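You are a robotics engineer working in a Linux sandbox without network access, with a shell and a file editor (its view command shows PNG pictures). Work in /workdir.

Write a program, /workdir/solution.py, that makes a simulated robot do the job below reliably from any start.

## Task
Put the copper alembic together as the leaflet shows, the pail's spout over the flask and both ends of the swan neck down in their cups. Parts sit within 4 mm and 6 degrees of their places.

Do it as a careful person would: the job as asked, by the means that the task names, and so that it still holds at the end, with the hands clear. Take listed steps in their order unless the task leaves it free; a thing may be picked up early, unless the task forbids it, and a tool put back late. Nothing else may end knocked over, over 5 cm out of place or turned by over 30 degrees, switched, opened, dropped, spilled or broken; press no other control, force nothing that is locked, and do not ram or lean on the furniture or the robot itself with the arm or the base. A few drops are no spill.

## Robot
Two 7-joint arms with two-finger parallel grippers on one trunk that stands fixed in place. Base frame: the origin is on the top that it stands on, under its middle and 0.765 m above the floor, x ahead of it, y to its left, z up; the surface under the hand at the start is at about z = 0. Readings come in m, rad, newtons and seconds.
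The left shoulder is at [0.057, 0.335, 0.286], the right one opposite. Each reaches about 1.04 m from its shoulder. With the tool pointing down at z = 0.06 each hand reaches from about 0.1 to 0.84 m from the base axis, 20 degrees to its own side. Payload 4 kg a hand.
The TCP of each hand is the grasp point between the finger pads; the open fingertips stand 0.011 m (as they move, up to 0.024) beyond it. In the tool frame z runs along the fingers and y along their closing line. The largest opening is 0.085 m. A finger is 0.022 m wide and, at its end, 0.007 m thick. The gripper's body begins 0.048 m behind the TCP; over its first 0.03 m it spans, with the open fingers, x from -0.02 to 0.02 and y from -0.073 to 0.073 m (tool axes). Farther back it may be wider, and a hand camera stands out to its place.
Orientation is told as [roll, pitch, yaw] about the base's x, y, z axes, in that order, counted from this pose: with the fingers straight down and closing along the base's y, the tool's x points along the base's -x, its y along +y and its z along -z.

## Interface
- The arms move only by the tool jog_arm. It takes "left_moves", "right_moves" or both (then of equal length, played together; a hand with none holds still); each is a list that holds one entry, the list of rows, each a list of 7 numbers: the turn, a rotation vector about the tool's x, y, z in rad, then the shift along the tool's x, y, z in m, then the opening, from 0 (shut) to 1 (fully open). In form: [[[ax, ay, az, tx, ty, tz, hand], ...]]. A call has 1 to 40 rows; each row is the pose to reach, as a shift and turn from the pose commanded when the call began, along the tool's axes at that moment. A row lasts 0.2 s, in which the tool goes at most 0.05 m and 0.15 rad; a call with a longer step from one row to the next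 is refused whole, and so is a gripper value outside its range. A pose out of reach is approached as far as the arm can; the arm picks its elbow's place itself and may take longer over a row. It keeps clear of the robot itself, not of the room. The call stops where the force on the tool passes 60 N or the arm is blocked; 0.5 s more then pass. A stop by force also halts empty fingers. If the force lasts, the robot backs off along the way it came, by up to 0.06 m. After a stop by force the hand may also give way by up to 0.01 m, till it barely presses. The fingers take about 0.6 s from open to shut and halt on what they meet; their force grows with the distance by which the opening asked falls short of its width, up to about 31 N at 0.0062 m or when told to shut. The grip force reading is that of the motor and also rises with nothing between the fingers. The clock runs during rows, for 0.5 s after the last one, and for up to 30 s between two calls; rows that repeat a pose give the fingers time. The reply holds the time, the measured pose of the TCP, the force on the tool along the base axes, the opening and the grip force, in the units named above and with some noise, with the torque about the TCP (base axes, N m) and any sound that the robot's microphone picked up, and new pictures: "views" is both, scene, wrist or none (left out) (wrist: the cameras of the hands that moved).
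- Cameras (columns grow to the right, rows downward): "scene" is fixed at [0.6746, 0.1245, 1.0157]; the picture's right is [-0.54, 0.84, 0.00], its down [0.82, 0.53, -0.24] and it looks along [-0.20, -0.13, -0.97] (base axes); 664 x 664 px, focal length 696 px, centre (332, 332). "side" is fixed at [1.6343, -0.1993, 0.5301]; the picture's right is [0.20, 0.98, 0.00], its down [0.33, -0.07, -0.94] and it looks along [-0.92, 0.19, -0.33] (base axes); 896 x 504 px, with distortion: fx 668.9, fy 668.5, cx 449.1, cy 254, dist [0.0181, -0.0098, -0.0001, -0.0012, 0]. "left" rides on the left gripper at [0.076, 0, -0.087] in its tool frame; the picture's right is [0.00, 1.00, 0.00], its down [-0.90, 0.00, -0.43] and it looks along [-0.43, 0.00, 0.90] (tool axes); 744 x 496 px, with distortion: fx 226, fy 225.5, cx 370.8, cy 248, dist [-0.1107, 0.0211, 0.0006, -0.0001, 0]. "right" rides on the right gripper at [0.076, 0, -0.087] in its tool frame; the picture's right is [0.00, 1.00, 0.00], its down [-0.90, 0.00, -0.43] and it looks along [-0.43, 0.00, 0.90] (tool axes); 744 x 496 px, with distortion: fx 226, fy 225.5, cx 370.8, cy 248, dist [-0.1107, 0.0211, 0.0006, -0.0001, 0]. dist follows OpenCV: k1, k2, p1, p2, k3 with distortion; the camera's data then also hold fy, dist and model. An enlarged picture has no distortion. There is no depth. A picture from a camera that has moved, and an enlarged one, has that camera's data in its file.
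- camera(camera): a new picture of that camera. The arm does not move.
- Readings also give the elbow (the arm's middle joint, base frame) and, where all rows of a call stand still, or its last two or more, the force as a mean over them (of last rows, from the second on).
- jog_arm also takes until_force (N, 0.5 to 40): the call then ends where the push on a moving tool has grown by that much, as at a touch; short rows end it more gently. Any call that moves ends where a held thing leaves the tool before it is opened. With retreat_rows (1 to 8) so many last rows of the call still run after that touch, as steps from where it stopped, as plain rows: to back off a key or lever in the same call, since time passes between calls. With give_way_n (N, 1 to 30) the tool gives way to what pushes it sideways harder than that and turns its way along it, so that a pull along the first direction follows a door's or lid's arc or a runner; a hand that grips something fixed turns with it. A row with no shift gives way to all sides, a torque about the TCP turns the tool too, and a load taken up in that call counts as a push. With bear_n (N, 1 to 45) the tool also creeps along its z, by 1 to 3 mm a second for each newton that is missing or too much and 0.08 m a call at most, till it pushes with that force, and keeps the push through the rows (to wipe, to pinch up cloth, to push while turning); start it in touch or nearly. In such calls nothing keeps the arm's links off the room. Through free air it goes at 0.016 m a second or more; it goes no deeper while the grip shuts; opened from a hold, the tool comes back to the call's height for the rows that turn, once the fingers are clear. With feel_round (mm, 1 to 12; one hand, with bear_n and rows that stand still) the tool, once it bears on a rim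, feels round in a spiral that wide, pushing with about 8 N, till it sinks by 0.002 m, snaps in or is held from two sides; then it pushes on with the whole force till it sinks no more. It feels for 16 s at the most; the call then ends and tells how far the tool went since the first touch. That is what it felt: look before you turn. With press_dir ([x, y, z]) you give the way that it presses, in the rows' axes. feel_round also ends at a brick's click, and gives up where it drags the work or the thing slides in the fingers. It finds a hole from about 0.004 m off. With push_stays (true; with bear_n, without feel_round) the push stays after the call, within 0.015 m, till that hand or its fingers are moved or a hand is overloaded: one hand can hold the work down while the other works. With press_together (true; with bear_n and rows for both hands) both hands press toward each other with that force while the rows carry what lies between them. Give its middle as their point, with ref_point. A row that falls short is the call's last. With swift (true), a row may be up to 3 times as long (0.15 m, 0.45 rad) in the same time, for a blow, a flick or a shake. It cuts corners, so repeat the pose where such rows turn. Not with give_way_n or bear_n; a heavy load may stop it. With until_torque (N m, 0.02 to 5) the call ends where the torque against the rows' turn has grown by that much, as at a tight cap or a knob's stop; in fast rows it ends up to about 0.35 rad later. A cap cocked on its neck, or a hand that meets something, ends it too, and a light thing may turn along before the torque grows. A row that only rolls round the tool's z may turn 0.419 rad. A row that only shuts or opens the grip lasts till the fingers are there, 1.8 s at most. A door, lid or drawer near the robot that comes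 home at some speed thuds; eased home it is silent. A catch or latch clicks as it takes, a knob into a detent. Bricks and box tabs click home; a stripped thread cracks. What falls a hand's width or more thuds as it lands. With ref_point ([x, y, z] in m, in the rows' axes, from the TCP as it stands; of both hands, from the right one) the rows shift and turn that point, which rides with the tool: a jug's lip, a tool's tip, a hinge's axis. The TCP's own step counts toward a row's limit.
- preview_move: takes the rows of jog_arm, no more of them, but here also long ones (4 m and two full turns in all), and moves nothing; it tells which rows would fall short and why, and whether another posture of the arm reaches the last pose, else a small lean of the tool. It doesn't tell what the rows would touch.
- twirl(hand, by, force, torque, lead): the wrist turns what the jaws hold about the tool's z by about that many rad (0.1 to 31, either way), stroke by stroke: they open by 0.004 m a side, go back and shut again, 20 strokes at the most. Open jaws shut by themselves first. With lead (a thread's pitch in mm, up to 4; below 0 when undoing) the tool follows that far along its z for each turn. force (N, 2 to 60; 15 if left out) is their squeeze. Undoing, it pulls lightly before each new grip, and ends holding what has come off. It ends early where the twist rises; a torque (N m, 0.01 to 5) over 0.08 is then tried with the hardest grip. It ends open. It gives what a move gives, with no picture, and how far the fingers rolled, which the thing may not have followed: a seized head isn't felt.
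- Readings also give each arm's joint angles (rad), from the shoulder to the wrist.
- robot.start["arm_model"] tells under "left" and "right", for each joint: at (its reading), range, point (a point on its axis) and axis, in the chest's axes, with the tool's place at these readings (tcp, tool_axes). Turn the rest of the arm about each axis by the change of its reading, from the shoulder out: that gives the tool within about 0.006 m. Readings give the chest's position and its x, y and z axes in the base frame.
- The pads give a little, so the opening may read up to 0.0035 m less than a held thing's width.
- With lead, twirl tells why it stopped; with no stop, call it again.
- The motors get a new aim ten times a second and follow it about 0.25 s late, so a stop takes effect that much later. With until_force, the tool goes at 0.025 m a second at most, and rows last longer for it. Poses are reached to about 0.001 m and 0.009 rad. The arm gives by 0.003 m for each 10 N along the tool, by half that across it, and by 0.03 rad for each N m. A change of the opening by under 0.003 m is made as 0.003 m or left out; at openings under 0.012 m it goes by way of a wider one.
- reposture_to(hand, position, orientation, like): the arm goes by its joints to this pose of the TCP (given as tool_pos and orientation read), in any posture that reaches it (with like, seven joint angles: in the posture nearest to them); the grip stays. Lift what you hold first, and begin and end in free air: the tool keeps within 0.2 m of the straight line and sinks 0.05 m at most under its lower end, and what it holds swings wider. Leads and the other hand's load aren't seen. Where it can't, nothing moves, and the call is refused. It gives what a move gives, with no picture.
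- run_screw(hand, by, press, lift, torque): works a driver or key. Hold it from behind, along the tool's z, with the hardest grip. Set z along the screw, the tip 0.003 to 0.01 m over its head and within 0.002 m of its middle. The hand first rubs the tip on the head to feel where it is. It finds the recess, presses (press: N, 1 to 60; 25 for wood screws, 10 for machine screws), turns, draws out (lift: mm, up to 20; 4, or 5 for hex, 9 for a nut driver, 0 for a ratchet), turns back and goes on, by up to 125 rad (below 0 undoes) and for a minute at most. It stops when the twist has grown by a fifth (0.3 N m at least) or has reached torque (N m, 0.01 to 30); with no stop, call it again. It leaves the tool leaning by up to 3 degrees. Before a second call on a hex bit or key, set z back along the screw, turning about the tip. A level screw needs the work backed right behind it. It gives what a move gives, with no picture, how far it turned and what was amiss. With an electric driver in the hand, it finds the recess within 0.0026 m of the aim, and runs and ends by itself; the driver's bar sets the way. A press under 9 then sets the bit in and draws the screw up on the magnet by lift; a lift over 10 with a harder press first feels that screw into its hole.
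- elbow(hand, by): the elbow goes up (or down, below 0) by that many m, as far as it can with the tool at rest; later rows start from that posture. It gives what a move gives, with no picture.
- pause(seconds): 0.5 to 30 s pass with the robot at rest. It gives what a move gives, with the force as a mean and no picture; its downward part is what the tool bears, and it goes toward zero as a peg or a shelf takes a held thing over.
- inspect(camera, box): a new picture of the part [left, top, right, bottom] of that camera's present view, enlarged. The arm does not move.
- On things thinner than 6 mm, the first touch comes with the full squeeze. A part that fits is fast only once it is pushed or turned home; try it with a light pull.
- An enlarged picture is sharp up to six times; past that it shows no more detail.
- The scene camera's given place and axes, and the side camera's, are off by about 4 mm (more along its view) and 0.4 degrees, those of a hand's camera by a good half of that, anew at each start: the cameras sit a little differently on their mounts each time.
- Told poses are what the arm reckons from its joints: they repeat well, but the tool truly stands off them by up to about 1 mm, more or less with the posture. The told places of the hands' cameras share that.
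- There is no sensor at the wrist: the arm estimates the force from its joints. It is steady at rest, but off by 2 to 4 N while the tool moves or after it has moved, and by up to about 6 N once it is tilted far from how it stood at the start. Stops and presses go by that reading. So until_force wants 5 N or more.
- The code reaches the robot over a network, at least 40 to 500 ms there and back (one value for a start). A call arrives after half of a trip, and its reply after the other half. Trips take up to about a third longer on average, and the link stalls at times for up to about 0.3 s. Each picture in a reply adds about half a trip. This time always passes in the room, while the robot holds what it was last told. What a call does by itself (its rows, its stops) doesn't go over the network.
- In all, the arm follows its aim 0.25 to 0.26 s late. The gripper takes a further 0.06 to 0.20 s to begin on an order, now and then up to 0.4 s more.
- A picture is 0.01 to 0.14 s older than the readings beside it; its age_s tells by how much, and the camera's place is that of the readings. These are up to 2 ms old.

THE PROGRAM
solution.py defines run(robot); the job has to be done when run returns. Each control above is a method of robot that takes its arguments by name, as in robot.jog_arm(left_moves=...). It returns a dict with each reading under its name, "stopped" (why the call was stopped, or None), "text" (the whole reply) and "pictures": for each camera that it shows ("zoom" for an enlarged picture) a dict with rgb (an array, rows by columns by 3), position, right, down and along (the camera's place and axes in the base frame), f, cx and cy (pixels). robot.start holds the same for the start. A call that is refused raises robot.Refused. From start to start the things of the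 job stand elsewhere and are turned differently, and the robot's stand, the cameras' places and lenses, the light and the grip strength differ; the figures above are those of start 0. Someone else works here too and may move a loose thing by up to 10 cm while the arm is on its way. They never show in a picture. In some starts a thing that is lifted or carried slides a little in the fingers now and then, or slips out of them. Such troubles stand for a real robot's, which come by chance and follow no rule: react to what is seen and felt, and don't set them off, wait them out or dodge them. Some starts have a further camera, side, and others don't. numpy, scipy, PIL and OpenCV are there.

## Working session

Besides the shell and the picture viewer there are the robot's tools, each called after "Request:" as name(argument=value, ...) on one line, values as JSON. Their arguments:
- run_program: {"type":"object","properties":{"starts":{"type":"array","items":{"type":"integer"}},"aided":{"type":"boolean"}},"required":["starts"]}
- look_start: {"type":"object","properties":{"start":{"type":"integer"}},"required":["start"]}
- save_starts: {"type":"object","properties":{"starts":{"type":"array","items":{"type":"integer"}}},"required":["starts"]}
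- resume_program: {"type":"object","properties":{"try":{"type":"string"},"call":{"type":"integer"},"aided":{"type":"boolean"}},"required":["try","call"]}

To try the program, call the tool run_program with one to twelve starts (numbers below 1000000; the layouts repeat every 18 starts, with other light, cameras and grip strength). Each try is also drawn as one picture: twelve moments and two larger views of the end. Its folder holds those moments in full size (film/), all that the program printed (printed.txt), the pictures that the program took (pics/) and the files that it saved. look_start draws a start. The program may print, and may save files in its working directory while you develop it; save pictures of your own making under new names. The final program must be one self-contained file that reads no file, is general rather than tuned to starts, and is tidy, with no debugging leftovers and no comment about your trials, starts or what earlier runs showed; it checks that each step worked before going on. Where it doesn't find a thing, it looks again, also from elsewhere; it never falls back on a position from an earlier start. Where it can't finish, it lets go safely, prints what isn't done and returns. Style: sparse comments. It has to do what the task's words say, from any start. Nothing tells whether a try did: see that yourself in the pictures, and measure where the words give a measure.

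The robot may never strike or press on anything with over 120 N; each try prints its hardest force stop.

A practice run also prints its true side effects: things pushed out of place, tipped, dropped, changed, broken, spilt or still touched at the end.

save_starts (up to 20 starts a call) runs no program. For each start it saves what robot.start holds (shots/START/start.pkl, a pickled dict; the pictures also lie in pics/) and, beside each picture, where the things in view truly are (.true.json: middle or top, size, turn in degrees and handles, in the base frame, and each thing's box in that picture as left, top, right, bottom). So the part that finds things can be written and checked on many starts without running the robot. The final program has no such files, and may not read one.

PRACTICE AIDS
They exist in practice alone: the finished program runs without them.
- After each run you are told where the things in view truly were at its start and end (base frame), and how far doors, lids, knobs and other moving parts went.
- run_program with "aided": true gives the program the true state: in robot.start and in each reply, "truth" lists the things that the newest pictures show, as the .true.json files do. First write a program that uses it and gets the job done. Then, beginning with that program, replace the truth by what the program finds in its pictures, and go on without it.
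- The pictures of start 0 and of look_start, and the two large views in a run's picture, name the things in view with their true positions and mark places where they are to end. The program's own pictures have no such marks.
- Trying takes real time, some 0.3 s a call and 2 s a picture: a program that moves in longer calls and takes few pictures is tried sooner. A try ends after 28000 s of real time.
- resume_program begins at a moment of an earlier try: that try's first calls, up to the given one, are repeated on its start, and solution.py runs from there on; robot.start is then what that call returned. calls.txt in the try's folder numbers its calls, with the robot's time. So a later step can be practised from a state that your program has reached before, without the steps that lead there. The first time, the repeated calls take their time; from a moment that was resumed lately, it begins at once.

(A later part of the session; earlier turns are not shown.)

```bash
cd /workdir && cat src/50_room.py src/60_find.py
```

```text
# ---------------------------------------------------------------- room to move

class Room:
    """What stands on the table, as heights within growing distances of each spot."""
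    CORNER, CELL, CELLS = np.array([-0.1, -0.8]), 2 * MM, np.array([620, 800])
    RINGS = np.array([0, 2, 4, 6, 10, 14, 20, 28, 38, 50, 66, 90]) * MM
    LINK = 0.05
    BUNCH = [0.17, 0.26, 0.45, 0.52], [0.09, 0.16, 0.15, 0.0]

    def __init__(self, things, flowers):
        self.flowers = flowers
        layer = np.zeros(self.CELLS, np.float32)
        for name, pose in things.items():
            points = pose.out(skin(name, 1.8 * MM))
            np.maximum.at(layer, self.cells(points), points[:, 2])
        layers = []
        for growth in np.rint(np.diff(self.RINGS) / self.CELL).astype(int):
            layer = cv2.dilate(layer, cv2.getStructuringElement(cv2.MORPH_ELLIPSE, (2 * growth + 1,) * 2))
            layers.append(layer)
        self.heights = np.dstack(layers)

    def cells(self, points):
        return tuple(np.clip((points[:, :2] - self.CORNER) / self.CELL, 0, self.CELLS - 1).astype(int).T)

    def clearance(self, points):
        over = np.maximum(points[:, 2:] - self.heights[self.cells(points)], 0)
        return np.hypot(self.RINGS[:-1] + MM, over).min(1)

    def taken(self, points):
        """The share of a thing's ground that others stand on."""
        return np.mean(self.heights[(*self.cells(points), 0)] > points[:, 2].min() + 7 * MM)

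    def sunk(self, points):
        """The share of a thing that would lie inside others."""
        return np.mean(self.heights[(*self.cells(points), 0)] > points[:, 2] + 7 * MM)

    def off_flowers(self, points):
        if self.flowers is None:
            return np.ones(len(points))
        aside = np.linalg.norm(points[:, :2] - self.flowers, axis=1) - np.interp(points[:, 2], *self.BUNCH)
        return np.maximum(aside, points[:, 2] - self.BUNCH[0][-1])

    def strain(self, arm, pose, body):
        """How hard a pose is on the arm and how little room it leaves around the points that ride on the tool."""
        posture = arm.posture(pose)
        if posture is None:
            return np.inf
        points, (joints, links) = pose.out(body), posture
        wanted = 4 * MM + 0.1 * np.linalg.norm(body, axis=1)
        room = np.r_[np.minimum(self.clearance(points) / wanted, self.off_flowers(points) / 0.03),
                     (np.minimum(self.clearance(links), self.off_flowers(links)) - self.LINK) / 0.03]
        if room.min() < 0.2:
            return np.inf
        lack = np.maximum(1 - room, 0) ** 2
        return 4 * lack.max() + 0.3 * lack.sum() + 0.04 * joints[6] ** 2 + 0.03 / joints[3] ** 2

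    def lift(self, points, margin):
        """How far the points have to rise to keep the margin."""
        layer = np.searchsorted(self.RINGS[1:], margin - 1e-6)
        return max(0.0, (self.heights[(*self.cells(points), layer)] + margin - points[:, 2]).max())

    def way(self, arm, start, goal, body, lowest=0.0):
        """Legs of poses to the goal: straight up, across like a string drawn over all that is there, and down."""
        length, angle = apart(start, goal)
        shares = np.linspace(0, 1, int(max(length / 0.012, angle / 0.06)) + 3)
        aside = unit(np.cross(UP, goal.p - start.p)) * np.sin(np.pi * shares)[:, None]
        line = arm.line(start, goal, shares)
        for margin, gap, height in dict.fromkeys([(0.02, 0.02, lowest), (0.02, 0.02, 0.0), (0.01, 0.0, 0.0)]):
            for bow in (0, 0.05, -0.05, 0.1, -0.1, 0.17, -0.17, 0.25, -0.25):
                poses = [pose.moved(bow * shift) for pose, shift in zip(line, aside)]
                lifts = taut([max(self.lift(pose.out(body), margin), height - pose.p[2],
                                  self.lift(pose.out(np.outer([-0.24, -0.28, -WRIST], UP)), margin + 0.046))
                              for pose in poses])
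                poses = [pose.moved(lift * UP) for pose, lift in zip(poses, lifts)]
                if all(self.passes(arm, pose, body, gap) for pose in poses[1:]):
                    return [start, poses[0]], poses, [poses[-1], goal]
        raise NoWay(f"the {arm.side} arm has no clear way")

    def has_way(self, arm, start, goal, body):
        try:
            return bool(self.way(arm, start, goal, body))
        except NoWay:
            return False

    def passes(self, arm, pose, body, gap):
        posture = arm.posture(pose)
        return (posture is not None and self.off_flowers(pose.out(body)).min() > gap
                and min(self.off_flowers(posture[1]).min(), self.clearance(posture[1]).min()) > self.LINK + gap / 2)


def taut(heights):
    """The line of a string drawn over evenly spaced heights."""
    held = [0]
    while held[-1] < len(heights) - 1:
        ahead = np.array(heights[held[-1] + 1:]) - heights[held[-1]]
        held.append(held[-1] + 1 + int(np.argmax(ahead / np.arange(1, len(ahead) + 1))))
    return np.interp(np.arange(len(heights)), held, np.array(heights)[held])


# ---------------------------------------------------------------- searching the table

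AREA = (0.1, -0.45), (1.02, 0.6)


def disc(radius, step, heights):
    line = step * np.arange(-int(radius / step), int(radius / step) + 1)
    points = np.stack(np.meshgrid(line, line, heights), -1).reshape(-1, 3)
    return points[np.hypot(*points.T[:2]) <= radius]


def plane(low, high, cell, height=0.0):
    return np.dstack(np.meshgrid(*(np.arange(a, b, cell) for a, b in zip(low, high)), [height], indexing="ij"))


class Relief:
    """The edges in several pictures, laid into level planes. They agree at the height of the rim that made them."""

    def __init__(self, views, low, high, cell):
        self.views, self.cell = views, cell
        self.grid = plane(low, high, cell)
        self.layers = {}

    def layer(self, level):
        if level not in self.layers:
            total, count = np.zeros((*self.grid.shape[:2], 2), np.float32), 0.7
            for view in self.views:
                spots = self.grid + 2 * level * self.cell * UP
                coarse = view.shows(view.project(spots[::8, ::8]), -30)
                if not coarse.any():
                    continue
                part = tuple(slice(max(8 * at.min() - 8, 0), 8 * at.max() + 8) for at in np.nonzero(coarse))
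                pixels = view.project(spots[part])
                colours = view.sample(pixels, 0.4 * self.cell * view.focal[0] / view.camera.p[2])
                shown = np.zeros(total.shape[:2], np.float32)
                shown[part] = view.shows(pixels)
                total[part] += grain(colours) * shown[part][..., None]
                count = count + shown
            self.layers[level] = (total / np.atleast_3d(count)).astype(np.float32)
        return self.layers[level]

    def candidates(self, pieces, stances, count):
        """The likeliest places of a thing, each in the best of the stances, with their scores."""
        size = np.array(self.grid.shape[:2])
        best, choice = np.full(size, -1.0, np.float32), np.zeros(size, int)
        edges = rims(pieces, stances[0].R)
        for index, stance in enumerate(stances):
            points, tangents = edges @ stances[0].R @ stance.R.T
            cells = np.rint((points + stance.p) / self.cell / [1, 1, 2]).astype(int)
            score = np.zeros(size, np.float32)
            for (*shift, level), way in zip(cells, tangents @ [1, 1j, 0]):
                here = tuple(slice(max(-s, 0), n - max(s, 0)) for s, n in zip(shift, size))
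                there = tuple(slice(max(s, 0), n + min(s, 0)) for s, n in zip(shift, size))
                score[here] += cv2.transform(self.layer(level)[there], np.array([[(way ** 2).real, -(way ** 2).imag]]))
            score /= len(points)
            choice[score > best] = index
            best = np.maximum(best, score)
        peaks = np.argwhere(best == ndimage.maximum_filter(best, 13))
        peaks = peaks[np.argsort(-best[tuple(peaks.T)])[:count]]
        return [(float(best[i, j]), stances[choice[i, j]].moved(self.grid[i, j])) for i, j in peaks]


def rims(pieces, R, count=120):
    """Level edges of a thing that show from above and around it, with their tangents."""
    found = []
    for angle in np.radians([45, 135, 225, 315]):
        eye = (0.18 * bearing(angle) + 0.42 * UP) @ R
        points, tangents = (np.vstack(x) for x in zip(*(piece.edges(eye, 3 * MM) for piece in pieces)))
        keep = np.abs(tangents @ R[2]) < 0.7
        keep[keep] = ~hidden(points[keep], eye, [(pieces, Pose())])
        found.append(np.stack([points, tangents])[:, keep] @ R.T)
    found = np.hstack(found)
    return found[:, np.random.default_rng(0).permutation(found.shape[1])[:count]]


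def attitudes(name):
    """A part standing, leaning and lying in all directions."""
    for lean in np.radians(range(-105, 106, 15) if name == "neck" else range(0, 181, 15)):
        swing = size_of(name) * (1 if name == "neck" else np.sin(lean))
        angles = np.linspace(0, 2 * np.pi, int(2 * np.pi * swing / (9 * MM)) + 1, False)
        yield from stances(name, turn([lean, 0, 0]), angles)


def probe(views, pieces, pose, shifts, blur):
    """The best of many shifts of a thing, by its edges in several enlarged pictures."""
    score, count = np.zeros(len(shifts)), 1
    for view in views:
        points, normals, _ = outline(view, pieces, pose, 4 * MM)
        if len(points):
            x, y, z = np.float32(view.camera.into(pose.out(points)).T[:, None]) + np.float32(shifts @ view.camera.R).T[..., None]
            pixels = (at / z * float(focal) + float(centre) for at, focal, centre in zip((x, y), view.focal, view.centre))
            edges = cv2.remap(view.grain(blur), *pixels, cv2.INTER_NEAREST).reshape(len(shifts), -1)
            score += edges @ np.complex64((normals @ [1, 1j]) ** 2).view(np.float32)
            count += len(points)
    return Fit(pose.moved(shifts[score.argmax()]), score.max() / count ** 0.75)


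def find_flowers(views):
    """Where the leaves in the pictures agree, or None."""
    grid = plane((0.2, -0.8), (1.1, 0.8), 0.01)
    score = np.ones((6, *grid.shape[:2]))
    for view in views:
        red, green, blue = cv2.split(cv2.GaussianBlur(view.rgb.astype(np.float32), (0, 0), 1))
        leaves = cv2.GaussianBlur(np.float32((green > 1.06 * red + 2) & (green > 0.95 * blue)), (0, 0), 4)
        score *= [cv2.remap(leaves, np.float32(view.project(grid + z * UP)), None, cv2.INTER_LINEAR)
                  for z in np.linspace(0.2, 0.3, 6)]
    score = ndimage.gaussian_filter(score.mean(0), 3)
    weight = np.maximum(score - score.max() / 2, 0)
    return np.tensordot(weight, grid, 2)[:2] / weight.sum() if score.max() > 0.03 else None


def newcomers(earlier, views, known):
    """Places with edges that earlier pictures from the same poses lack, apart from the known things; the largest first."""
    grid = plane(*AREA, 3 * MM, 0.02)
    total, count = np.zeros(grid.shape[:2]), 0.7
    for old, new in ((old, new) for old in earlier for new in views if apart(old.camera, new.camera)[0] < 0.01):
        was, now = (np.linalg.norm(cv2.morphologyEx(view.sample(view.project(grid)), cv2.MORPH_GRADIENT, None), axis=2)
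                    for view in (old, new))
        free = np.ones(new.size[::-1], np.uint8)
        for name, pose in known.items():
            cv2.fillConvexPoly(free, cv2.convexHull(np.int32(new.project(pose.out(skin(name, 8 * MM))))), 0)
        free = cv2.remap(free, np.float32(new.project(grid)), None, cv2.INTER_NEAREST) * old.shows(old.project(grid))
        free = cv2.erode(free, None, iterations=2)
        total, count = total + free * np.clip((now - cv2.dilate(was, None) - 10) / 30, 0, 1), count + free
    score = np.maximum(ndimage.gaussian_filter(total / count, 5) - 0.05, 0)
    patches, number = ndimage.label(score)
    weights = sorted((score * (patches == patch + 1) for patch in range(number)), key=np.sum, reverse=True)
    return [np.tensordot(weight, grid, 2) / weight.sum() for weight in weights if weight.sum() > 2]


def top_shows(view, name, pose):
    """Whether the top of a part is there. Its foot tells little, as it looks much like the empty socket."""
    points, normals, _ = outline(view, SHAPES[name], pose, MM)
    top, blur = points[:, 2] > 0.65 * height_of(name), max(0.7, 0.2 * MM * view.scale(pose.p))
    return top.any() and agreement(view, view.project(pose.out(points[top]))[None], normals[top], blur).mean() > 0.25


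def likeness(views, name, pose):
    """From 0 to 1, how well the colour at a place suits the thing."""
    points = skin(name, 5 * MM)
    points = pose.out(points[np.random.default_rng(0).permutation(len(points))[:150]])
    colours = np.vstack([view.rgb[tuple(pixels[view.shows(pixels)].astype(int).T[::-1])]
                         for view, pixels in ((view, view.project(points)) for view in views)])
    red, green, blue = np.median(np.log(colours + 20.0), 0)
    return np.exp(-np.sum((np.subtract((red - green, blue - green, green), TINTS[name]) / [0.3, 0.25, 0.8]) ** 2))


class Lead:
    """A place where a thing may stand."""

    def __init__(self, name, pose, score, views):
        self.name, self.pose, self.score = name, pose, score
        self.points = pose.out(skin(name, 8 * MM))
        self.views = [view for view in views if view.shows(view.project(self.points[::5])).mean() > 0.5]
        self.tint = likeness(self.views, name, pose) if self.views else 0.0

    @cached_property
    def merit(self):
        """Fits the thing in each picture by itself, and weighs the evidence."""
        pieces, start = body_of(self.name), self.pose
        size = max(1.0, np.ptp(self.points, axis=0).max() / 0.1)
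        freedom = [2 * MM * size] * 2 + [0, 0, 0, 0.05 * (size > 1)]
        fits = [refine([view], pieces, slide(view, pieces, start, 6 * MM * size), freedom, (2 * size, size, 1))
                for view in self.views]
        weights = np.array([fit.seen for fit in fits]) + 1e-6
        evidence = np.array([fit.evidence for fit in fits])
        mean = np.average([np.r_[fit.pose.p, turn_of(fit.pose.R @ start.R.T)] for fit in fits], 0,
                          weights * np.maximum(evidence, 0.01) ** 4)
        self.pose = Pose(mean[:3], turn(mean[3:]) @ start.R)
        return (self.score + np.average(evidence, 0, weights)) * self.tint ** 0.25
```

```bash
cd /workdir && cat src/70_table.py
```

```text
# ---------------------------------------------------------------- what is on the table, and how to handle it

FURNITURE = "stand", "tray", "second_tray", "leaflet"
TILTS = np.radians([0, 10, 20, 30, 40, 50, -10, -20, -30])
HEADINGS = np.radians(range(0, 360, 15))


@dataclass
class Plan:
    name: str
    arm: Arm
    width: float          # of the part between the pads
    held: Pose            # the part in the tool's frame
    away: Pose            # where the tool is clear of the part, in that frame
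    stance: Pose = None   # how the part is turned at its new place
    spot: Pose = None     # that place, unless it is the seat

    @property
    def load(self):
        return self.held.out(skin(self.name, 6 * MM))

    @property
    def pinch(self):
        """The point of the part between the pads."""
        return self.held.into((fingertip(self.width) - 7 * MM) * UP)

    @property
    def result(self):
        """How the part comes to rest on its spot."""
        place = self.spot @ self.stance
        return Pose(self.spot.p, leaning(place.R, 0)) if place.lean < rocking(self.name) + 0.1 else place

    def tool(self, pose, above=0.0):
        """Where the TCP is with the part at that pose, or so high over it."""
        return (pose @ self.held.inv()).moved(above * UP)


def standing_grasps(name, pose):
    """Ways to take a part at its grip: the pose of the TCP, the shift that leads away from it, and the width."""
    part = PARTS[name]
    rise = max(height_of(name) - (part.grip - 40) * MM, 0.06) * pose.R[:, 2]
    for heading in (0, np.pi) if name == "neck" else HEADINGS - pose.yaw:
        for tilt in TILTS:
            tips = max(part.grip - 7, part.floor + 7 * abs(np.sin(tilt)) + 4 * (1 - np.cos(tilt)))
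            R = attitude(heading, tilt)
            tcp = (tips + 6 * np.cos(tilt)) * MM * UP - R[:, 2] * (fingertip(part.width * MM) - 6 * MM)
            yield pose @ Pose(tcp, R), rise, part.width * MM


def pinches(name, pose):
    """Where the pads can close on a fallen part, and along which line: across it, or from end to end."""
    axis, points = pose.R[:, 2], skin(name, 3 * MM)
    level = unit(np.cross(UP, axis))
    for width, aside, height in np.array(PARTS[name].holds) * MM:
        for closing in (turn(roll * axis) @ level for roll in np.radians(range(-90, 90, 18))):
            if abs(closing[2]) < 0.65:
                yield pose.out([aside, 0, height]), closing, width
    if height_of(name) < OPEN - 9 * MM:
        rim = min(points[np.abs(points[:, 2] - end) < MM, 1].max() for end in (0, height_of(name)))
        yield pose.out(middle_of(name)) + (rim - 3 * MM) * np.cross(axis, level), axis, height_of(name)


def fallen_grasps(name, pose, room):
    """The same for a part that lies; the fingertips keep just off the ground."""
    points = pose.out(skin(name, 3 * MM))
    for middle, closing, width in pinches(name, pose):
        upward = unit(UP - closing[2] * closing)
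        hand = fingers(width + 2 * MM)
        corners = np.array([(x, y * (width / 2 + gap), fingertip(width))
                            for x in (0.011, -0.011) for y in (1, -1) for gap in (3 * MM, 13 * MM)])
        for y in (closing, -closing):
            for tilt in np.radians(range(-45, 70, 5)):
                z = -turn(tilt * y) @ upward
                tool = Pose(middle - (fingertip(width) - 9 * MM) * z, np.stack([np.cross(y, z), y, z], 1))
                tool = tool.moved(room.lift(tool.out(corners), 2 * MM) * upward)
                overlap, inside = np.max((middle - tool.out(corners)) @ upward), tool.into(points)
                if overlap > 2.5 * MM and not any(block.contains(inside).any() for block in hand):
                    yield tool, -0.065 * z, width


def leaning(R, lean):
    """The attitude after a turn about a level axis that leaves this lean."""
    return turn(unit(np.cross(UP, R[:, 2])) * (lean - Pose(R=R).lean)) @ R


def rocking(name):
    """A lean from which a part safely rocks back onto its foot."""
    return np.arcsin(24 * MM / height_of(name))


class Table:
    """The poses of the things by name, and how far the parts have got."""

    def __init__(self, things=(), flowers=None):
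        self.things, self.flowers = dict(things), flowers
        self.placed, self.seated = set(), set()   # let go on their seats; seen to sit right
        self.unsure = {}                          # placed but not seen since, in the stand's frame

    def ghosts(self):
        return {name: self.things["stand"] @ pose for name, pose in self.unsure.items() if "stand" in self.things}

    def room(self, *without):
        return Room({name: pose for name, pose in (self.ghosts() | self.things).items() if name not in without}, self.flowers)

    def screens(self, *without):
        return [(SHAPES[name], pose) for name, pose in self.things.items() if name not in without]

    def trays(self):
        return [pose for name, pose in self.things.items() if SHAPES[name] is TRAY]

    def floor(self, point):
        return 8 * MM * any(np.all(np.abs(tray.into(point)[:2]) < [0.12, 0.15]) for tray in self.trays())

    def distance(self, name, other):
        return np.linalg.norm((self.things[name].p - self.things[other].p)[:2])

    def cover(self, name):
        """The topmost of the parts that have been placed over this one's seat, or None."""
        for other in list(PARTS)[:list(PARTS).index(name):-1]:
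            if other in self.placed:
                points = self.things[other].out(skin(other, 8 * MM)) - self.seat(name).p
                if np.hypot(*points.T[:2]).min() < 0.012:
                    return self.cover(other) or other

    def seat(self, name):
        """Where the part belongs, given where the things under it were last seen."""
        part = PARTS[name]
        seat = Pose(self.things[part.base].p).spun(self.things["stand"].yaw) @ Pose(np.array(part.seat) * MM)
        if name == "neck":
            first, second = self.things["helmet"].p, self.things["coil"].p
            seat = Pose([*(first + second)[:2] / 2, seat.p[2]]).spun(np.arctan2(*(second - first)[1::-1]))
        return seat

    def leads(self, name, relief):
        if name in FURNITURE or name == "neck":
            stances = [Pose(12 * MM * UP * (name == "neck")).spun(angle) for angle in np.radians(range(0, 360, 2))]
        else:
            stances = [Pose(), Pose(8 * MM * UP)]
        leads = []
        for score, pose in relief.candidates(body_of(name), stances, 50):
            if len(stances) == 2:
                pose.p[2] = self.floor(pose.p)
            leads.append(Lead(name, pose, score, relief.views))
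        return sorted((lead for lead in leads if lead.views), key=lambda lead: -lead.score * lead.tint ** 0.5)

    def fit(self, name, spot, views):
        """The best fit of a part to close pictures of a place, however it stands or lies there."""
        part, room, pivot, body = PARTS[name], self.room(name, "rack"), middle_of(name), body_of(name)
        shell = np.vstack([piece.skin(5 * MM) for piece in body])
        wide, near = disc(40 * MM, 2.5 * MM, np.array([0, 4, 8, 13, 18]) * MM), disc(5.1 * MM, MM, np.arange(-6, 7) * MM)
        swings = 0.08 * disc(1.5, 1, [-1, 0, 1] if name == "neck" else [0])

        def possible(pose, slack):
            points = pose.out(shell)
            lowest = points[points[:, 2].argmin()]
            return (np.linalg.norm((pose.out(pivot) - spot)[:2]) < 0.06 and room.sunk(points) < 0.25
                    and lowest[2] > self.floor(lowest) - slack and room.lift(points, 6 * MM) > 0)

        def ranked(pieces, poses, shifts, blur=0.6 * MM):
            fits = [probe(views, pieces, pose, shifts, blur) for pose in poses]
            return [fit.pose for fit in sorted(fits, key=lambda fit: -fit.evidence)]

        def judged(pieces, start):
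            pose = refine(views, pieces, start, FREE, (2, 1.5, 1, 0.6), pivot).pose
            singles = [refine([view], pieces, pose, [MM] * 3 + [0] * 3, (1.5, 1, 0.6)) for view in views]
            seen = np.array([single.seen for single in singles])
            evidence = seen @ [single.evidence for single in singles] / max(seen.sum(), 2)
            return Fit(pose, evidence * possible(pose, 5 * MM))

        guesses = ranked(body, (stance.moved(spot * [1, 1, 0]) for stance in attitudes(name)), wide, 1.2 * MM)
        starts = [ranked(body, (guess @ Pose(pivot, turn(swing)) @ Pose(-pivot) for swing in swings), near)[0]
                  for guess in islice((guess for guess in guesses if possible(guess, 9 * MM)), 10)]
        starts.append(self.things.get(name, Pose(spot * [1, 1, 0])))
        pose = max((judged(body, start) for start in starts), key=lambda fit: fit.evidence).pose
        if name == "coil":   # turning it looks much like shifting it
            pose = ranked(SHAPES[name], map(pose.spun, HEADINGS), near)[0]
        elif part.mark and name != "neck":
            pose = swivel(views, part.mark, SHAPES[name], pose, np.radians(np.arange(0, 360 / part.ways, 4)))
        return judged(SHAPES[name], pose)

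    def search(self, names, relief, bar):
        """Places the things one by one, the surest first, as long as their merit passes the bar."""
        leads = {name: self.leads(name, relief) for name in names}
        while leads:
            room = self.room("rack")
            for view in relief.views:
                view.screens[1:] = self.screens()
            free = ([lead for lead in row if room.taken(lead.points) < 0.15][:3] for row in leads.values())
            best = max(sum(free, []), key=lambda lead: lead.merit, default=None)
            if best is None or best.merit < bar:
                return
            self.things[best.name] = best.pose
            self.unsure.pop(best.name, None)
            del leads[best.name]

    def plans(self, arms, name, goals):
        """For each goal that can be had, a spot (None for the seat) with a choice of stances:
        the arm, grip and stance that leave most room, both where the part is and there."""
        pose, room = self.things[name], self.room(name)

        def cost(arm, tool, opening, away, rise):
            if not (arm.posture(tool @ away) and arm.posture(tool.moved(rise * UP))):
                return np.inf
            tilt, roll = np.arcsin(tool.R[2, :2])
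            slant = 0.5 * tilt ** 2 - 0.15 * min(tilt, 0) + 4 * roll ** 4
            return room.strain(arm, tool, hand_points(min(opening, OPEN))) + slant

        @cache
        def open_to(arm, tool, away):
            return room.has_way(arm, arm.rest, tool @ away, hand_points(OPEN))

        def passable(plan, tool, there, rise):
            return (open_to(plan.arm, tool, plan.away) and open_to(plan.arm, there, plan.away)
                    and room.has_way(plan.arm, tool, there.moved(rise * UP), np.vstack([hand_points(plan.width), plan.load])))

        grasps = fallen_grasps(name, pose, room) if pose.lean > FALLEN else standing_grasps(name, pose)
        picks = [(cost(arm, tool, width + 12 * MM, Pose(away @ tool.R), 0.07) - 0.5 * arm.sign * pose.p[1], tool,
                  Plan(name, arm, width, tool.inv() @ pose, Pose(away @ tool.R)))
                 for tool, away, width in grasps for arm in arms]
        picks = sorted((pick for pick in picks if pick[0] < np.inf), key=lambda pick: pick[0])
        for spot, choice in goals:
            place, rise = (spot, 0.03) if spot else (self.seat(name), PARTS[name].depth * MM + 0.06)
            best, least = None, np.inf
            for first, tool, plan in picks:
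                if first >= least or plan.tool(place @ choice[0]).R[2, 2] > -0.2:
                    continue
                for stance in choice:
                    there = plan.tool(place @ stance)
                    total = first + 0.05 * apart(tool, there)[1]
                    if total < least:
                        total += cost(plan.arm, there, plan.width + 7 * MM, plan.away, rise)
                    if total < least and (pose.lean < FALLEN or passable(plan, tool, there, rise)):
                        best, least = replace(plan, stance=stance, spot=spot), total
            if best:
                yield best

    def free_spots(self, name):
        """Level places in and between the trays where the part can stand, the roomiest first."""
        room, points = self.room(name), skin(name, 8 * MM)
        corners = np.vstack([tray.out([(x, y, 0) for x in (-0.08, 0.08) for y in (-0.11, 0.11)]) for tray in self.trays()])
        hull = cv2.convexHull(np.float32(corners[:, :2]))
        others = np.array([pose.p for other, pose in self.things.items() if other in PARTS and other != name])
        spots = []
        for x in np.arange(corners[:, 0].min(), corners[:, 0].max(), 0.02):
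            for y in np.arange(corners[:, 1].min(), corners[:, 1].max(), 0.02):
                spot = np.array([x, y, self.floor([x, y, 0])])
                if cv2.pointPolygonTest(hull, (x, y), False) > 0 and room.lift(points + spot, 0.02) < 0.021:
                    spots.append(spot)
        spots.sort(key=lambda spot: 0.1 * np.linalg.norm(spot - self.things[name].p)
                   - min(np.linalg.norm((others - spot)[:, :2], axis=1).min(), 0.16))
        kept = []
        for spot in spots:
            if all(np.linalg.norm(spot - other.p) > 0.075 for other in kept):
                kept.append(Pose(spot))
        return kept

    def shifts(self, arms, name):
        """Plans that stand the part on a free spot. A fallen one may be let go leaning a little, to rock upright."""
        pose = self.things[name]
        leans, spots = np.linspace(0, rocking(name), 3 if pose.lean > FALLEN else 1), self.free_spots(name)
        yield from self.plans(arms, name, ((spot, stances(name, leaning(pose.R, lean), HEADINGS))
                                           for lean in leans for spot in spots))

    def turns(self, arms, name):
        """Plans that lay a fallen part down elsewhere, turned another way; on its side if it stands on its head."""
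        pose, room, points = self.things[name], self.room(name), skin(name, 8 * MM)
        if pose.lean < 2.8:
            choices = [[way] for way in stances(name, pose.R, HEADINGS[::3])]
        else:
            choices = [stances(name, turn([np.pi / 2, 0, 0]) @ turn(spin * UP), HEADINGS[::2]) for spin in HEADINGS]
        goals = ((spot, [way for way in choice if room.lift((spot @ way).out(points), 0.01) < 0.012])
                 for spot in self.free_spots(name) for choice in choices if apart(spot @ choice[0], pose)[0] > 0.02)
        yield from self.plans(arms, name, (goal for goal in goals if goal[1]))

    def advance(self, arms, name):
        """The plan that seats a part, or first stands it up; None if there is no room for that."""
        if name != "neck" and self.things[name].lean > FALLEN:
            return next(self.shifts(arms, name), None)
        ways = [Pose().spun(angle) for angle in np.linspace(0, 2 * np.pi, PARTS[name].ways, False)]
        return next(self.plans(arms, name, [(None, ways)]), None)

    def detour(self, arms, name):
        """A move of a neighbour, or of the part itself, after which the part can advance; else any move of the part."""
        loose = [other for other in PARTS if other in self.things and other not in (*self.placed, name, "neck")]
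        options = [self.shifts(arms, other) for other in sorted(loose, key=lambda other: self.distance(name, other))[:3]]
        if self.things[name].lean > FALLEN:
            options.insert(0, self.turns(arms, name))
        elif name != "neck":
            options.append(self.shifts(arms, name))
        anyhow = None
        for plan in (plan for plans in options for plan in islice(plans, 24)):
            if Table({**self.things, plan.name: plan.result}, self.flowers).advance(arms, name):
                return plan
            anyhow = anyhow or (plan.name == name and plan)
        if anyhow:
            return anyhow
        raise Trouble(f"there is no room to handle the {name}")
```

```bash
cd /workdir && cat src/80_job.py
```

```text
# ---------------------------------------------------------------- the job

LEVEL = np.array([3 * MM, 3 * MM, 0, 0, 0, 0])
TURNING = LEVEL + [0, 0, 0, 0, 0, 0.05]
FREE = np.array([5 * MM] * 3 + [0.15] * 3)
CIRCLE = np.array([bearing(angle) for angle in HEADINGS])
SWEEP = np.array([(0.34, 0.31, 0), (0.44, 0.16, 0), (0.56, 0.06, 0), (0.68, -0.02, 0), (0.77, -0.14, 0)])
SLANTS = (0, 0), (0.9, 0.12), (-0.9, 0.12)
MERITS = 1.0, 0.85, 0.75   # what a find needs after one, two and three sweeps
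PRESENT = 0.65             # the evidence that it takes to believe a close look
RECOGNISED = 0.55          # and three together
OVER_PARTS = 0.145         # an empty hand travels this high, in case a part has been moved
HOVER = 24 * MM            # a part waits this high over the rim of its socket
TRIES = 5


def around(name, pose, margin):
    points = pose.out(skin(name, 8 * MM))
    return (points[:, None] + margin * np.vstack([np.eye(3)[:2], -np.eye(3)[:2]])).reshape(-1, 3)


class Job:
    def __init__(self, robot):
        self.robot = robot
        self.arms = [Arm(robot, side) for side in ("left", "right")]
        self.table = Table()
        self.carried = self.home = self.first_views = None

    # ---- moving

    def travel(self, arm, goal, load=None):
        """Goes there over all that is known, once the other arm is out of the way."""
        room = self.table.room()
        for other in self.arms:
            if other is not arm and max(apart(other.aim, other.rest)) > 0.03:
                other.follow(room.way(other, other.aim, other.rest, hand_points(other.width), OVER_PARTS), 0.03)
        hand = hand_points(max(arm.width, arm.opening))
        if load is None:
            arm.follow(room.way(arm, arm.aim, goal, hand, OVER_PARTS), 0.03)
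        else:
            arm.follow(room.way(arm, arm.aim, goal, np.vstack([hand, load])), 0.022)

    def look(self, spot, height, swing=0.0, back=0.0):
        """Brings a hand's camera about that high over the spot and that far short of it; gives the arm."""
        room, body = self.table.room(), hand_points(OPEN)
        options = [(abs(short - back) + 0.04 * abs(veer) + higher + 0.03 * (apart(arm.aim, arm.rest)[0] < 0.03)
                    - 0.15 * arm.sign * spot[1], arm, short, swing + veer, height + higher)
                   for arm in self.arms for short in np.arange(0, 0.5, 0.04) for veer in (0, 0.5, -0.5, 1, -1)
                   for higher in (0, 0.04, 0.08, 0.14)]
        for _, arm, short, veer, high in sorted(options, key=lambda option: option[0]):
            heading = np.arctan2(*(spot - arm.shoulder)[1::-1]) + veer
            R = attitude(heading, 0.18 + np.arctan2(short, high))
            tool = Pose(spot - short * bearing(heading) + high * UP - R @ arm.lens.p, R)
            if room.passes(arm, tool, body, 0.05) and room.lift(tool.out(body), 0.028) == 0:
                try:
                    self.travel(arm, tool)
                    return arm
                except NoWay:
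                    pass
        raise Trouble("no hand can get a view")

    # ---- finding

    def sweep(self, number):
        """Takes a camera over the table, from another side each time; gives the arm and the spot under it."""
        number %= len(SLANTS)
        for spot in SWEEP[::(-1) ** number]:
            yield self.look(spot, 0.42, *SLANTS[number]), spot

    def find_furniture(self, first):
        table, views, wanted = self.table, [], FURNITURE
        left, right = self.arms
        for arm, tool in ((right, Pose((0.34, -0.25, 0.42), attitude(0, 0.55))),
                          (left, Pose((0.42, 0.04, 0.42), attitude(-1.0, 0.85)))):
            self.travel(arm, tool)
            views.append(arm.overview())
        table.flowers = find_flowers(views)
        for number, bar in enumerate(MERITS, first):
            views += [arm.overview() for arm, _ in self.sweep(number)]
            table.things = {name: pose for name, pose in table.things.items() if name not in (*wanted, *PARTS)}
            table.search(wanted, Relief(views, *AREA, 5 * MM), bar)
            wanted = [name for name in wanted if name not in table.things]
            if not wanted:
                break
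        if "stand" in wanted:
            raise Trouble("the stand is not to be seen")
        self.look_down("stand", 0.2)

    def find_parts(self, first):
        """Finds all parts that are not on the stand; for what it misses it looks again from elsewhere."""
        table, views = self.table, []

        def missing():
            return [name for name in PARTS if name not in table.things]

        table.things = {name: pose for name, pose in table.things.items() if name not in PARTS or name in table.placed}
        for number, bar in enumerate(MERITS, first):
            if not missing():
                break
            latest = [arm.view(spot + 0.23 * CIRCLE) for arm, spot in self.sweep(number)]
            views, self.first_views = views + latest, self.first_views or latest
            table.search(missing(), Relief(views, *AREA, 2 * MM), bar)
            if "neck" in table.things:
                table.things.setdefault("rack", table.things["neck"])
            known = {name: pose for name, pose in table.things.items() if name in PARTS}
            for spot in newcomers(self.first_views, latest, known)[:len(missing()) + 2]:
                if missing():
                    self.study(missing(), spot)

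    def study(self, names, spot):
        """Looks at a place from three sides and measures the one of the parts that is there; tells whether one is."""
        table, reach = self.table, max(map(size_of, names)) + 0.03
        views = [self.look(spot, 0.22, *slant).view(spot + reach * CIRCLE, table.screens(*names, "rack")) for slant in SLANTS]
        name, fit = max(((name, table.fit(name, spot, views)) for name in names), key=lambda find: find[1].evidence)
        if fit.evidence > RECOGNISED:
            table.things[name] = fit.pose
            table.unsure.pop(name, None)
        return fit.evidence > RECOGNISED

    def look_down(self, name, height=0.16):
        """Looks straight down on a thing, to tell how it is turned."""
        table, pose = self.table, self.table.things[name]
        arm = self.look(pose.p + height_of(name) * UP, height)
        view = arm.view(around(name, pose, 0.04), table.screens(name))
        pieces = [piece for piece in body_of(name) if piece is not HELIX]
        fit = refine([view], pieces, slide(view, pieces, pose, 10 * MM), LEVEL if name in PARTS else TURNING)
        if name in PARTS:
            part = PARTS[name]
            pose = swivel([view], part.mark, SHAPES[name], fit.pose, np.radians(np.arange(0, 360 / part.ways, 2)))
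            fit = refine([view], pieces + part.mark, pose, TURNING)
        self.believe(name, fit, 12 * MM)

    def examine(self, name, closely):
        """Takes the look that a part needs before its grip is chosen."""
        pose = self.table.things[name]
        if closely or pose.lean > 0.01:
            if not self.study([name], pose.out(middle_of(name))):
                raise Trouble(f"the {name} is not where it was")
        elif PARTS[name].mark and name != "neck":
            self.look_down(name)

    def believe(self, name, fit, leeway):
        if fit.evidence < PRESENT or np.linalg.norm(fit.pose.p - self.table.things[name].p) > leeway:
            raise Trouble(f"the {name} is not where it was")
        self.table.things[name] = fit.pose

    def locate(self, name, arm, reach):
        """Measures a part that stands before the hand."""
        pose, pieces = self.table.things[name], SHAPES[name]
        if name == "neck" and max(apart(pose, self.table.things.get("rack", Pose())) / [8 * MM, 0.06]) < 1:
            pieces = pieces + SHAPES["rack"]
        view = arm.view(around(name, pose, reach), self.table.screens(name, "rack"))
        freedom = TURNING if PARTS[name].mark or pose.lean > 0.1 else LEVEL
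        fit = refine([view], pieces, slide(view, pieces, pose, reach), freedom, pivot=middle_of(name))
        self.believe(name, fit, 7 * MM)

    def side_view(self, pose):
        """A picture of the neck from the camera that is most square to it, trued up on the parts around it."""
        things, marks = self.table.things, ("helmet", "pail", "coil")
        arm = max(self.arms, key=lambda arm: abs(unit(pose.into((arm.pose @ arm.lens).p))[1]))
        view = arm.view(np.vstack([around(name, things[name], 0.01) for name in marks] + [around("neck", pose, 0.01)]))
        hands, shifts = [(fingers(arm.width), arm.pose) for arm in self.arms], []
        for name in marks:
            view.screens = hands + self.table.screens(name, "neck") + [(SHAPES["neck"], pose)]
            axes = view.axes(things[name].p)
            start = slide(view, body_of(name), things[name], 7 * MM, axes.T[:2])
            shifts.append(things[name].p - refine([view], body_of(name), start, LEVEL, axes=axes).pose.p)
        view.camera, view.screens = view.camera.moved(np.median(shifts, 0)), hands + self.table.screens("neck")
        return view

    def sight(self, name, pose, arm):
        if name == "neck" and abs(unit(pose.into((arm.pose @ arm.lens).p) - middle_of(name))[1]) < 0.5:
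            return self.side_view(pose)
        return arm.view(around(name, pose, 0.01), self.table.screens(name))

    def in_hand(self, plan, view=None):
        """Checks that the part is still in the fingers and measures how it sits there now."""
        self.check_grip(plan)
        name, tool = plan.name, plan.arm.pose
        pivot, pose = plan.pinch, tool @ plan.held
        view = view or self.sight(name, pose, plan.arm)

        def fit_from(pose):
            return refine([view], SHAPES[name], pose, [2 * MM, 0.3 * MM, 1.5 * MM, 0.005, 0.03, 0.005],
                          pivot=pivot, axes=tool.R)

        swung = (pose @ Pose(pivot, turn(angle * tool.R[:, 1] @ pose.R)) @ Pose(-pivot)
                 for angle in np.radians(range(-12, 13, 3)))
        fit, slid = fit_from(pose), max((fit_from(slide(view, SHAPES[name], start, 10 * MM, tool.R.T[[0, 2]]))
                                         for start in swung), key=lambda fit: fit.evidence)
        if slid.evidence > fit.evidence + 0.1:
            fit = slid
        if fit.evidence < 0.5:
            raise Trouble(f"the {name} has shifted in the hand")
        plan.held = tool.inv() @ fit.pose
        return fit

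    def check_grip(self, plan):
        if abs(plan.arm.width - plan.width) > 5 * MM:
            raise Trouble(f"the {plan.name} is not in the hand")

    def sits(self, name, arm):
        """Whether a part is on its seat; None if it does not show there at all."""
        table, pieces, pose = self.table, SHAPES[name], self.table.things[name]
        view = self.sight(name, pose, arm)
        fit = refine([view], pieces, slide(view, pieces, pose, 8 * MM, view.axes(pose.p).T[:2]), [3 * MM] * 3 + [0.03] * 3)
        if fit.evidence < PRESENT or not top_shows(view, name, fit.pose):
            return None
        seat = Pose(table.seat(name).p).spun(fit.pose.yaw)
        miss = fit.pose.out(skin(name, 8 * MM)) - seat.out(skin(name, 8 * MM))
        right = bool(np.linalg.norm(miss[:, :2], axis=1).max() < 4.5 * MM and miss[:, 2].max() < 3.5 * MM)
        table.things[name] = seat if right else fit.pose
        return right

    def audit(self):
        """Looks from several sides at what shows on the stand, and strikes off what is not on its seat."""
        table = self.table
        table.things.update(table.ghosts())
        table.placed.update(table.unsure)
        table.unsure.clear()
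        for name in reversed(PARTS):
            if name in table.placed and (name == "flask" or not table.cover(name)):
                verdicts = []
                for swing, _ in SLANTS:
                    if True not in verdicts:
                        arm = self.look(table.things[name].p + height_of(name) * UP, 0.16, swing, 0.08)
                        verdicts.append(self.sits(name, arm))
                table.seated.discard(name)
                if True in verdicts and (name != "pail" or self.spout_over_flask()):
                    table.seated.add(name)
                elif set(verdicts) == {None}:
                    table.placed.remove(name)
                    table.unsure[name] = table.things["stand"].inv() @ table.things.pop(name)

    def spout_over_flask(self):
        self.look_down("pail")
        things = self.table.things
        return abs(wrap(things["pail"].yaw - np.arctan2(*(things["flask"].p - things["pail"].p)[1::-1]))) < 0.07

    # ---- handling

    def take(self, plan):
        name, arm, things = plan.name, plan.arm, self.table.things
        arm.opening = OPEN
        self.travel(arm, plan.tool(things[name]) @ plan.away)
        self.locate(name, arm, 15 * MM)
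        arm.opening = min(plan.width + 12 * MM, OPEN)
        arm.go(plan.tool(things[name]) @ plan.away)
        if not arm.go(plan.tool(things[name]), step=0.012, until_force=9):
            raise Trouble(f"the hand met something by the {name}")
        self.locate(name, arm, 6 * MM)
        if abs(arm.pose.into(plan.tool(things[name]).p)[1]) > 1.2 * MM:
            arm.go(plan.tool(things[name]))
        arm.grip(0)
        self.check_grip(plan)
        self.carried, self.home, pinch = plan, things.pop(name), plan.pinch
        self.table.placed.discard(name)
        self.table.seated.discard(name)
        plan.held = arm.pose.inv() @ self.home
        plan.held.p[1] -= plan.held.out(pinch)[1]

    def sockets(self, name):
        bases = {PARTS[name].base: PARTS[name].socket}
        return {**bases, "helmet": SHAPES["helmet"]} if name == "neck" else bases

    def lookout(self, plan, height):
        """A pose beside the seat from which the camera sees the socket past the part."""
        name, arm, table = plan.name, plan.arm, self.table
        room, body = table.room(), np.vstack([hand_points(arm.width), plan.load])
        over = plan.tool(table.seat(name) @ plan.stance, PARTS[name].depth * MM + height)

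        def merit(tool):
            view = View(arm.whole, tool @ arm.lens, [(fingers(arm.width), tool), (SHAPES[name], tool @ plan.held)])
            sights = []
            for base, pieces in self.sockets(name).items():
                points, _, seen = outline(view, pieces, table.things[base], 5 * MM)
                sights.append(seen and seen * unit(view.camera.p - table.things[base].out(points.mean(0)))[2])
            return min(sights) - np.linalg.norm(tool.p - over.p) - 0.3 * np.linalg.norm(tool.p - arm.aim.p)

        tools = [over.moved(aside * bearing(angle) + higher * UP) for angle in HEADINGS[::2]
                 for aside, higher in ((0.035, 0.0), (0.06, 0.0), (0.09, 0.0), (0.06, 0.04), (0.09, 0.04))]
        return max((tool for tool in tools if room.lift(tool.out(body), 0.014) == 0 and room.passes(arm, tool, body, 0.02)),
                   key=merit, default=over)

    def measure_sockets(self, plan, height):
        name, arm, things = plan.name, plan.arm, self.table.things
        self.travel(arm, self.lookout(plan, height), plan.load)
        sockets = self.sockets(name)
        points = [things[base].out(piece.skin(8 * MM)) for base in sockets for piece in sockets[base]]
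        view = arm.view(np.vstack(points + [around(name, arm.pose @ plan.held, 8 * MM)]))
        self.in_hand(plan, None if name == "neck" else view)
        view.screens.append((SHAPES[name], arm.pose @ plan.held))
        for base, pieces in sockets.items():
            self.believe(base, refine([view], pieces, slide(view, pieces, things[base], 7 * MM), LEVEL), 8 * MM)

    def lower(self, plan, place, depth, play):
        """Lets the part down into a place that deep; tells whether it got within the play of the bottom."""
        arm = plan.arm
        self.travel(arm, plan.tool(place, depth + HOVER), plan.load)
        arm.go(plan.tool(place, depth + play + 6 * MM))
        self.in_hand(plan)
        arm.go(plan.tool(place, depth + play + MM))
        for stir in (1.3 * MM, 0):
            arm.go(plan.tool(place, -0.7 * play), step=0.005, until_force=10)
            self.check_grip(plan)
            if plan.name == "neck" or arm.pose.p[2] > plan.tool(place, play).p[2]:
                self.in_hand(plan)
            short = arm.pose.p[2] - plan.tool(place).p[2]
            if short < play:
                return np.abs(arm.pose.out(plan.load) - plan.tool(place).out(plan.load)).max() < 2.5 * play
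            if stir:
                arm.jog([plan.tool(place.moved(stir * way), short - 2 * MM) for way in CIRCLE[::2]])
        return False

    def release(self, plan, place):
        self.table.things[plan.name], self.carried = place, None
        plan.arm.withdraw(plan.arm.aim.R @ plan.away.p)

    def put(self, plan):
        name, table = plan.name, self.table
        if not table.placed:   # the empty stand is loose, so it is first checked from above its dish
            self.measure_sockets(plan, 0.09)
        for _ in range(2):
            self.measure_sockets(plan, HOVER)
            place = table.seat(name) @ plan.stance
            if self.lower(plan, place, PARTS[name].depth * MM, 2.2 * MM):
                table.placed.add(name)
                self.release(plan, place)
                if not self.sits(name, plan.arm) or (name == "pail" and not self.spout_over_flask()):
                    raise Trouble(f"the {name} does not sit right")
                table.seated.add(name)
                return
            plan.arm.go(plan.tool(place, PARTS[name].depth * MM + HOVER))
        raise Trouble(f"the {name} does not go in")

    def set_down(self, plan):
        if not self.lower(plan, plan.spot @ plan.stance, 0, 5 * MM):
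            raise Trouble(f"something is in the way of the {plan.name}")
        self.release(plan, plan.result)

    def mount(self, name, again):
        """Takes a part to its seat, after standing it up or making room for it if need be."""
        table = self.table
        if name not in table.things:
            raise Trouble(f"the {name} is not to be seen")
        while cover := table.cover(name):
            plan = next(table.shifts(self.arms, cover), None)
            if cover == "neck" or not plan:
                raise Trouble(f"the {cover} is in the way of the {name}")
            self.take(plan)
            self.set_down(plan)
        for move in range(5):
            self.examine(name, again or move > 0)
            plan = table.advance(self.arms, name) or table.detour(self.arms, name)
            if plan.name != name:
                self.examine(plan.name, False)
                plan = table.detour(self.arms, name)
            self.take(plan)
            if not plan.spot:
                return self.put(plan)
            self.set_down(plan)
        raise Trouble(f"the {name} cannot be brought to its seat")

    def free_hands(self):
        """Sets down what is still held where it came from, and draws the hands back."""
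        plan, table = self.carried, self.table
        if plan:
            plan.arm.grip(0)
        if plan and plan.arm.width > 4 * MM:
            hanging = np.vstack([plan.load, plan.load - 0.02 * plan.arm.pose.R[2]])
            self.travel(plan.arm, plan.tool(self.home, 0.05), hanging)
            plan.arm.go(plan.tool(self.home, -1.5 * MM), step=0.005, until_force=8)
            self.release(plan, self.home)
        elif plan:
            self.carried = None
            if not plan.spot:
                seat = table.seat(plan.name) @ plan.stance
                if np.linalg.norm((plan.tool(seat).p - plan.arm.pose.p)[:2]) < 0.02:
                    table.unsure[plan.name] = table.things["stand"].inv() @ seat
        for arm in self.arms:
            if arm.opening < OPEN:
                arm.withdraw(0.06 * UP)

    def assemble(self):
        """Works through the parts; after any trouble it frees its hands and takes stock again."""
        table, setbacks = self.table, []
        for arm in self.arms:
            arm.unwind()
            arm.calibrate()
        while len(table.seated) < len(PARTS) and setbacks.count(len(table.seated)) < TRIES and len(setbacks) < 3 * TRIES:
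            try:
                self.free_hands()
                self.audit()
                first = max(setbacks.count(len(table.seated)) - 1, 0)
                if not table.placed:
                    self.find_furniture(first)
                    self.audit()
                self.find_parts(first)
                while len(table.seated) < len(PARTS):
                    self.mount(next(name for name in PARTS if name not in table.seated), len(table.seated) in setbacks)
            except (Trouble, self.robot.Refused) as trouble:
                print(f"Setback: {trouble}.")
                setbacks.append(len(table.seated))

    def finish(self):
        try:
            self.free_hands()
            for arm in self.arms:
                self.travel(arm, arm.rest)
        except (Trouble, self.robot.Refused) as trouble:
            print(f"The arms stay where they are: {trouble}.")
        missing = [name for name in PARTS if name not in self.table.seated]
        print("Not in place: " + ", ".join(missing) + "." if missing else "The alembic is put together.")


def run(robot):
    job = Job(robot)
    job.assemble()
    job.finish()
```

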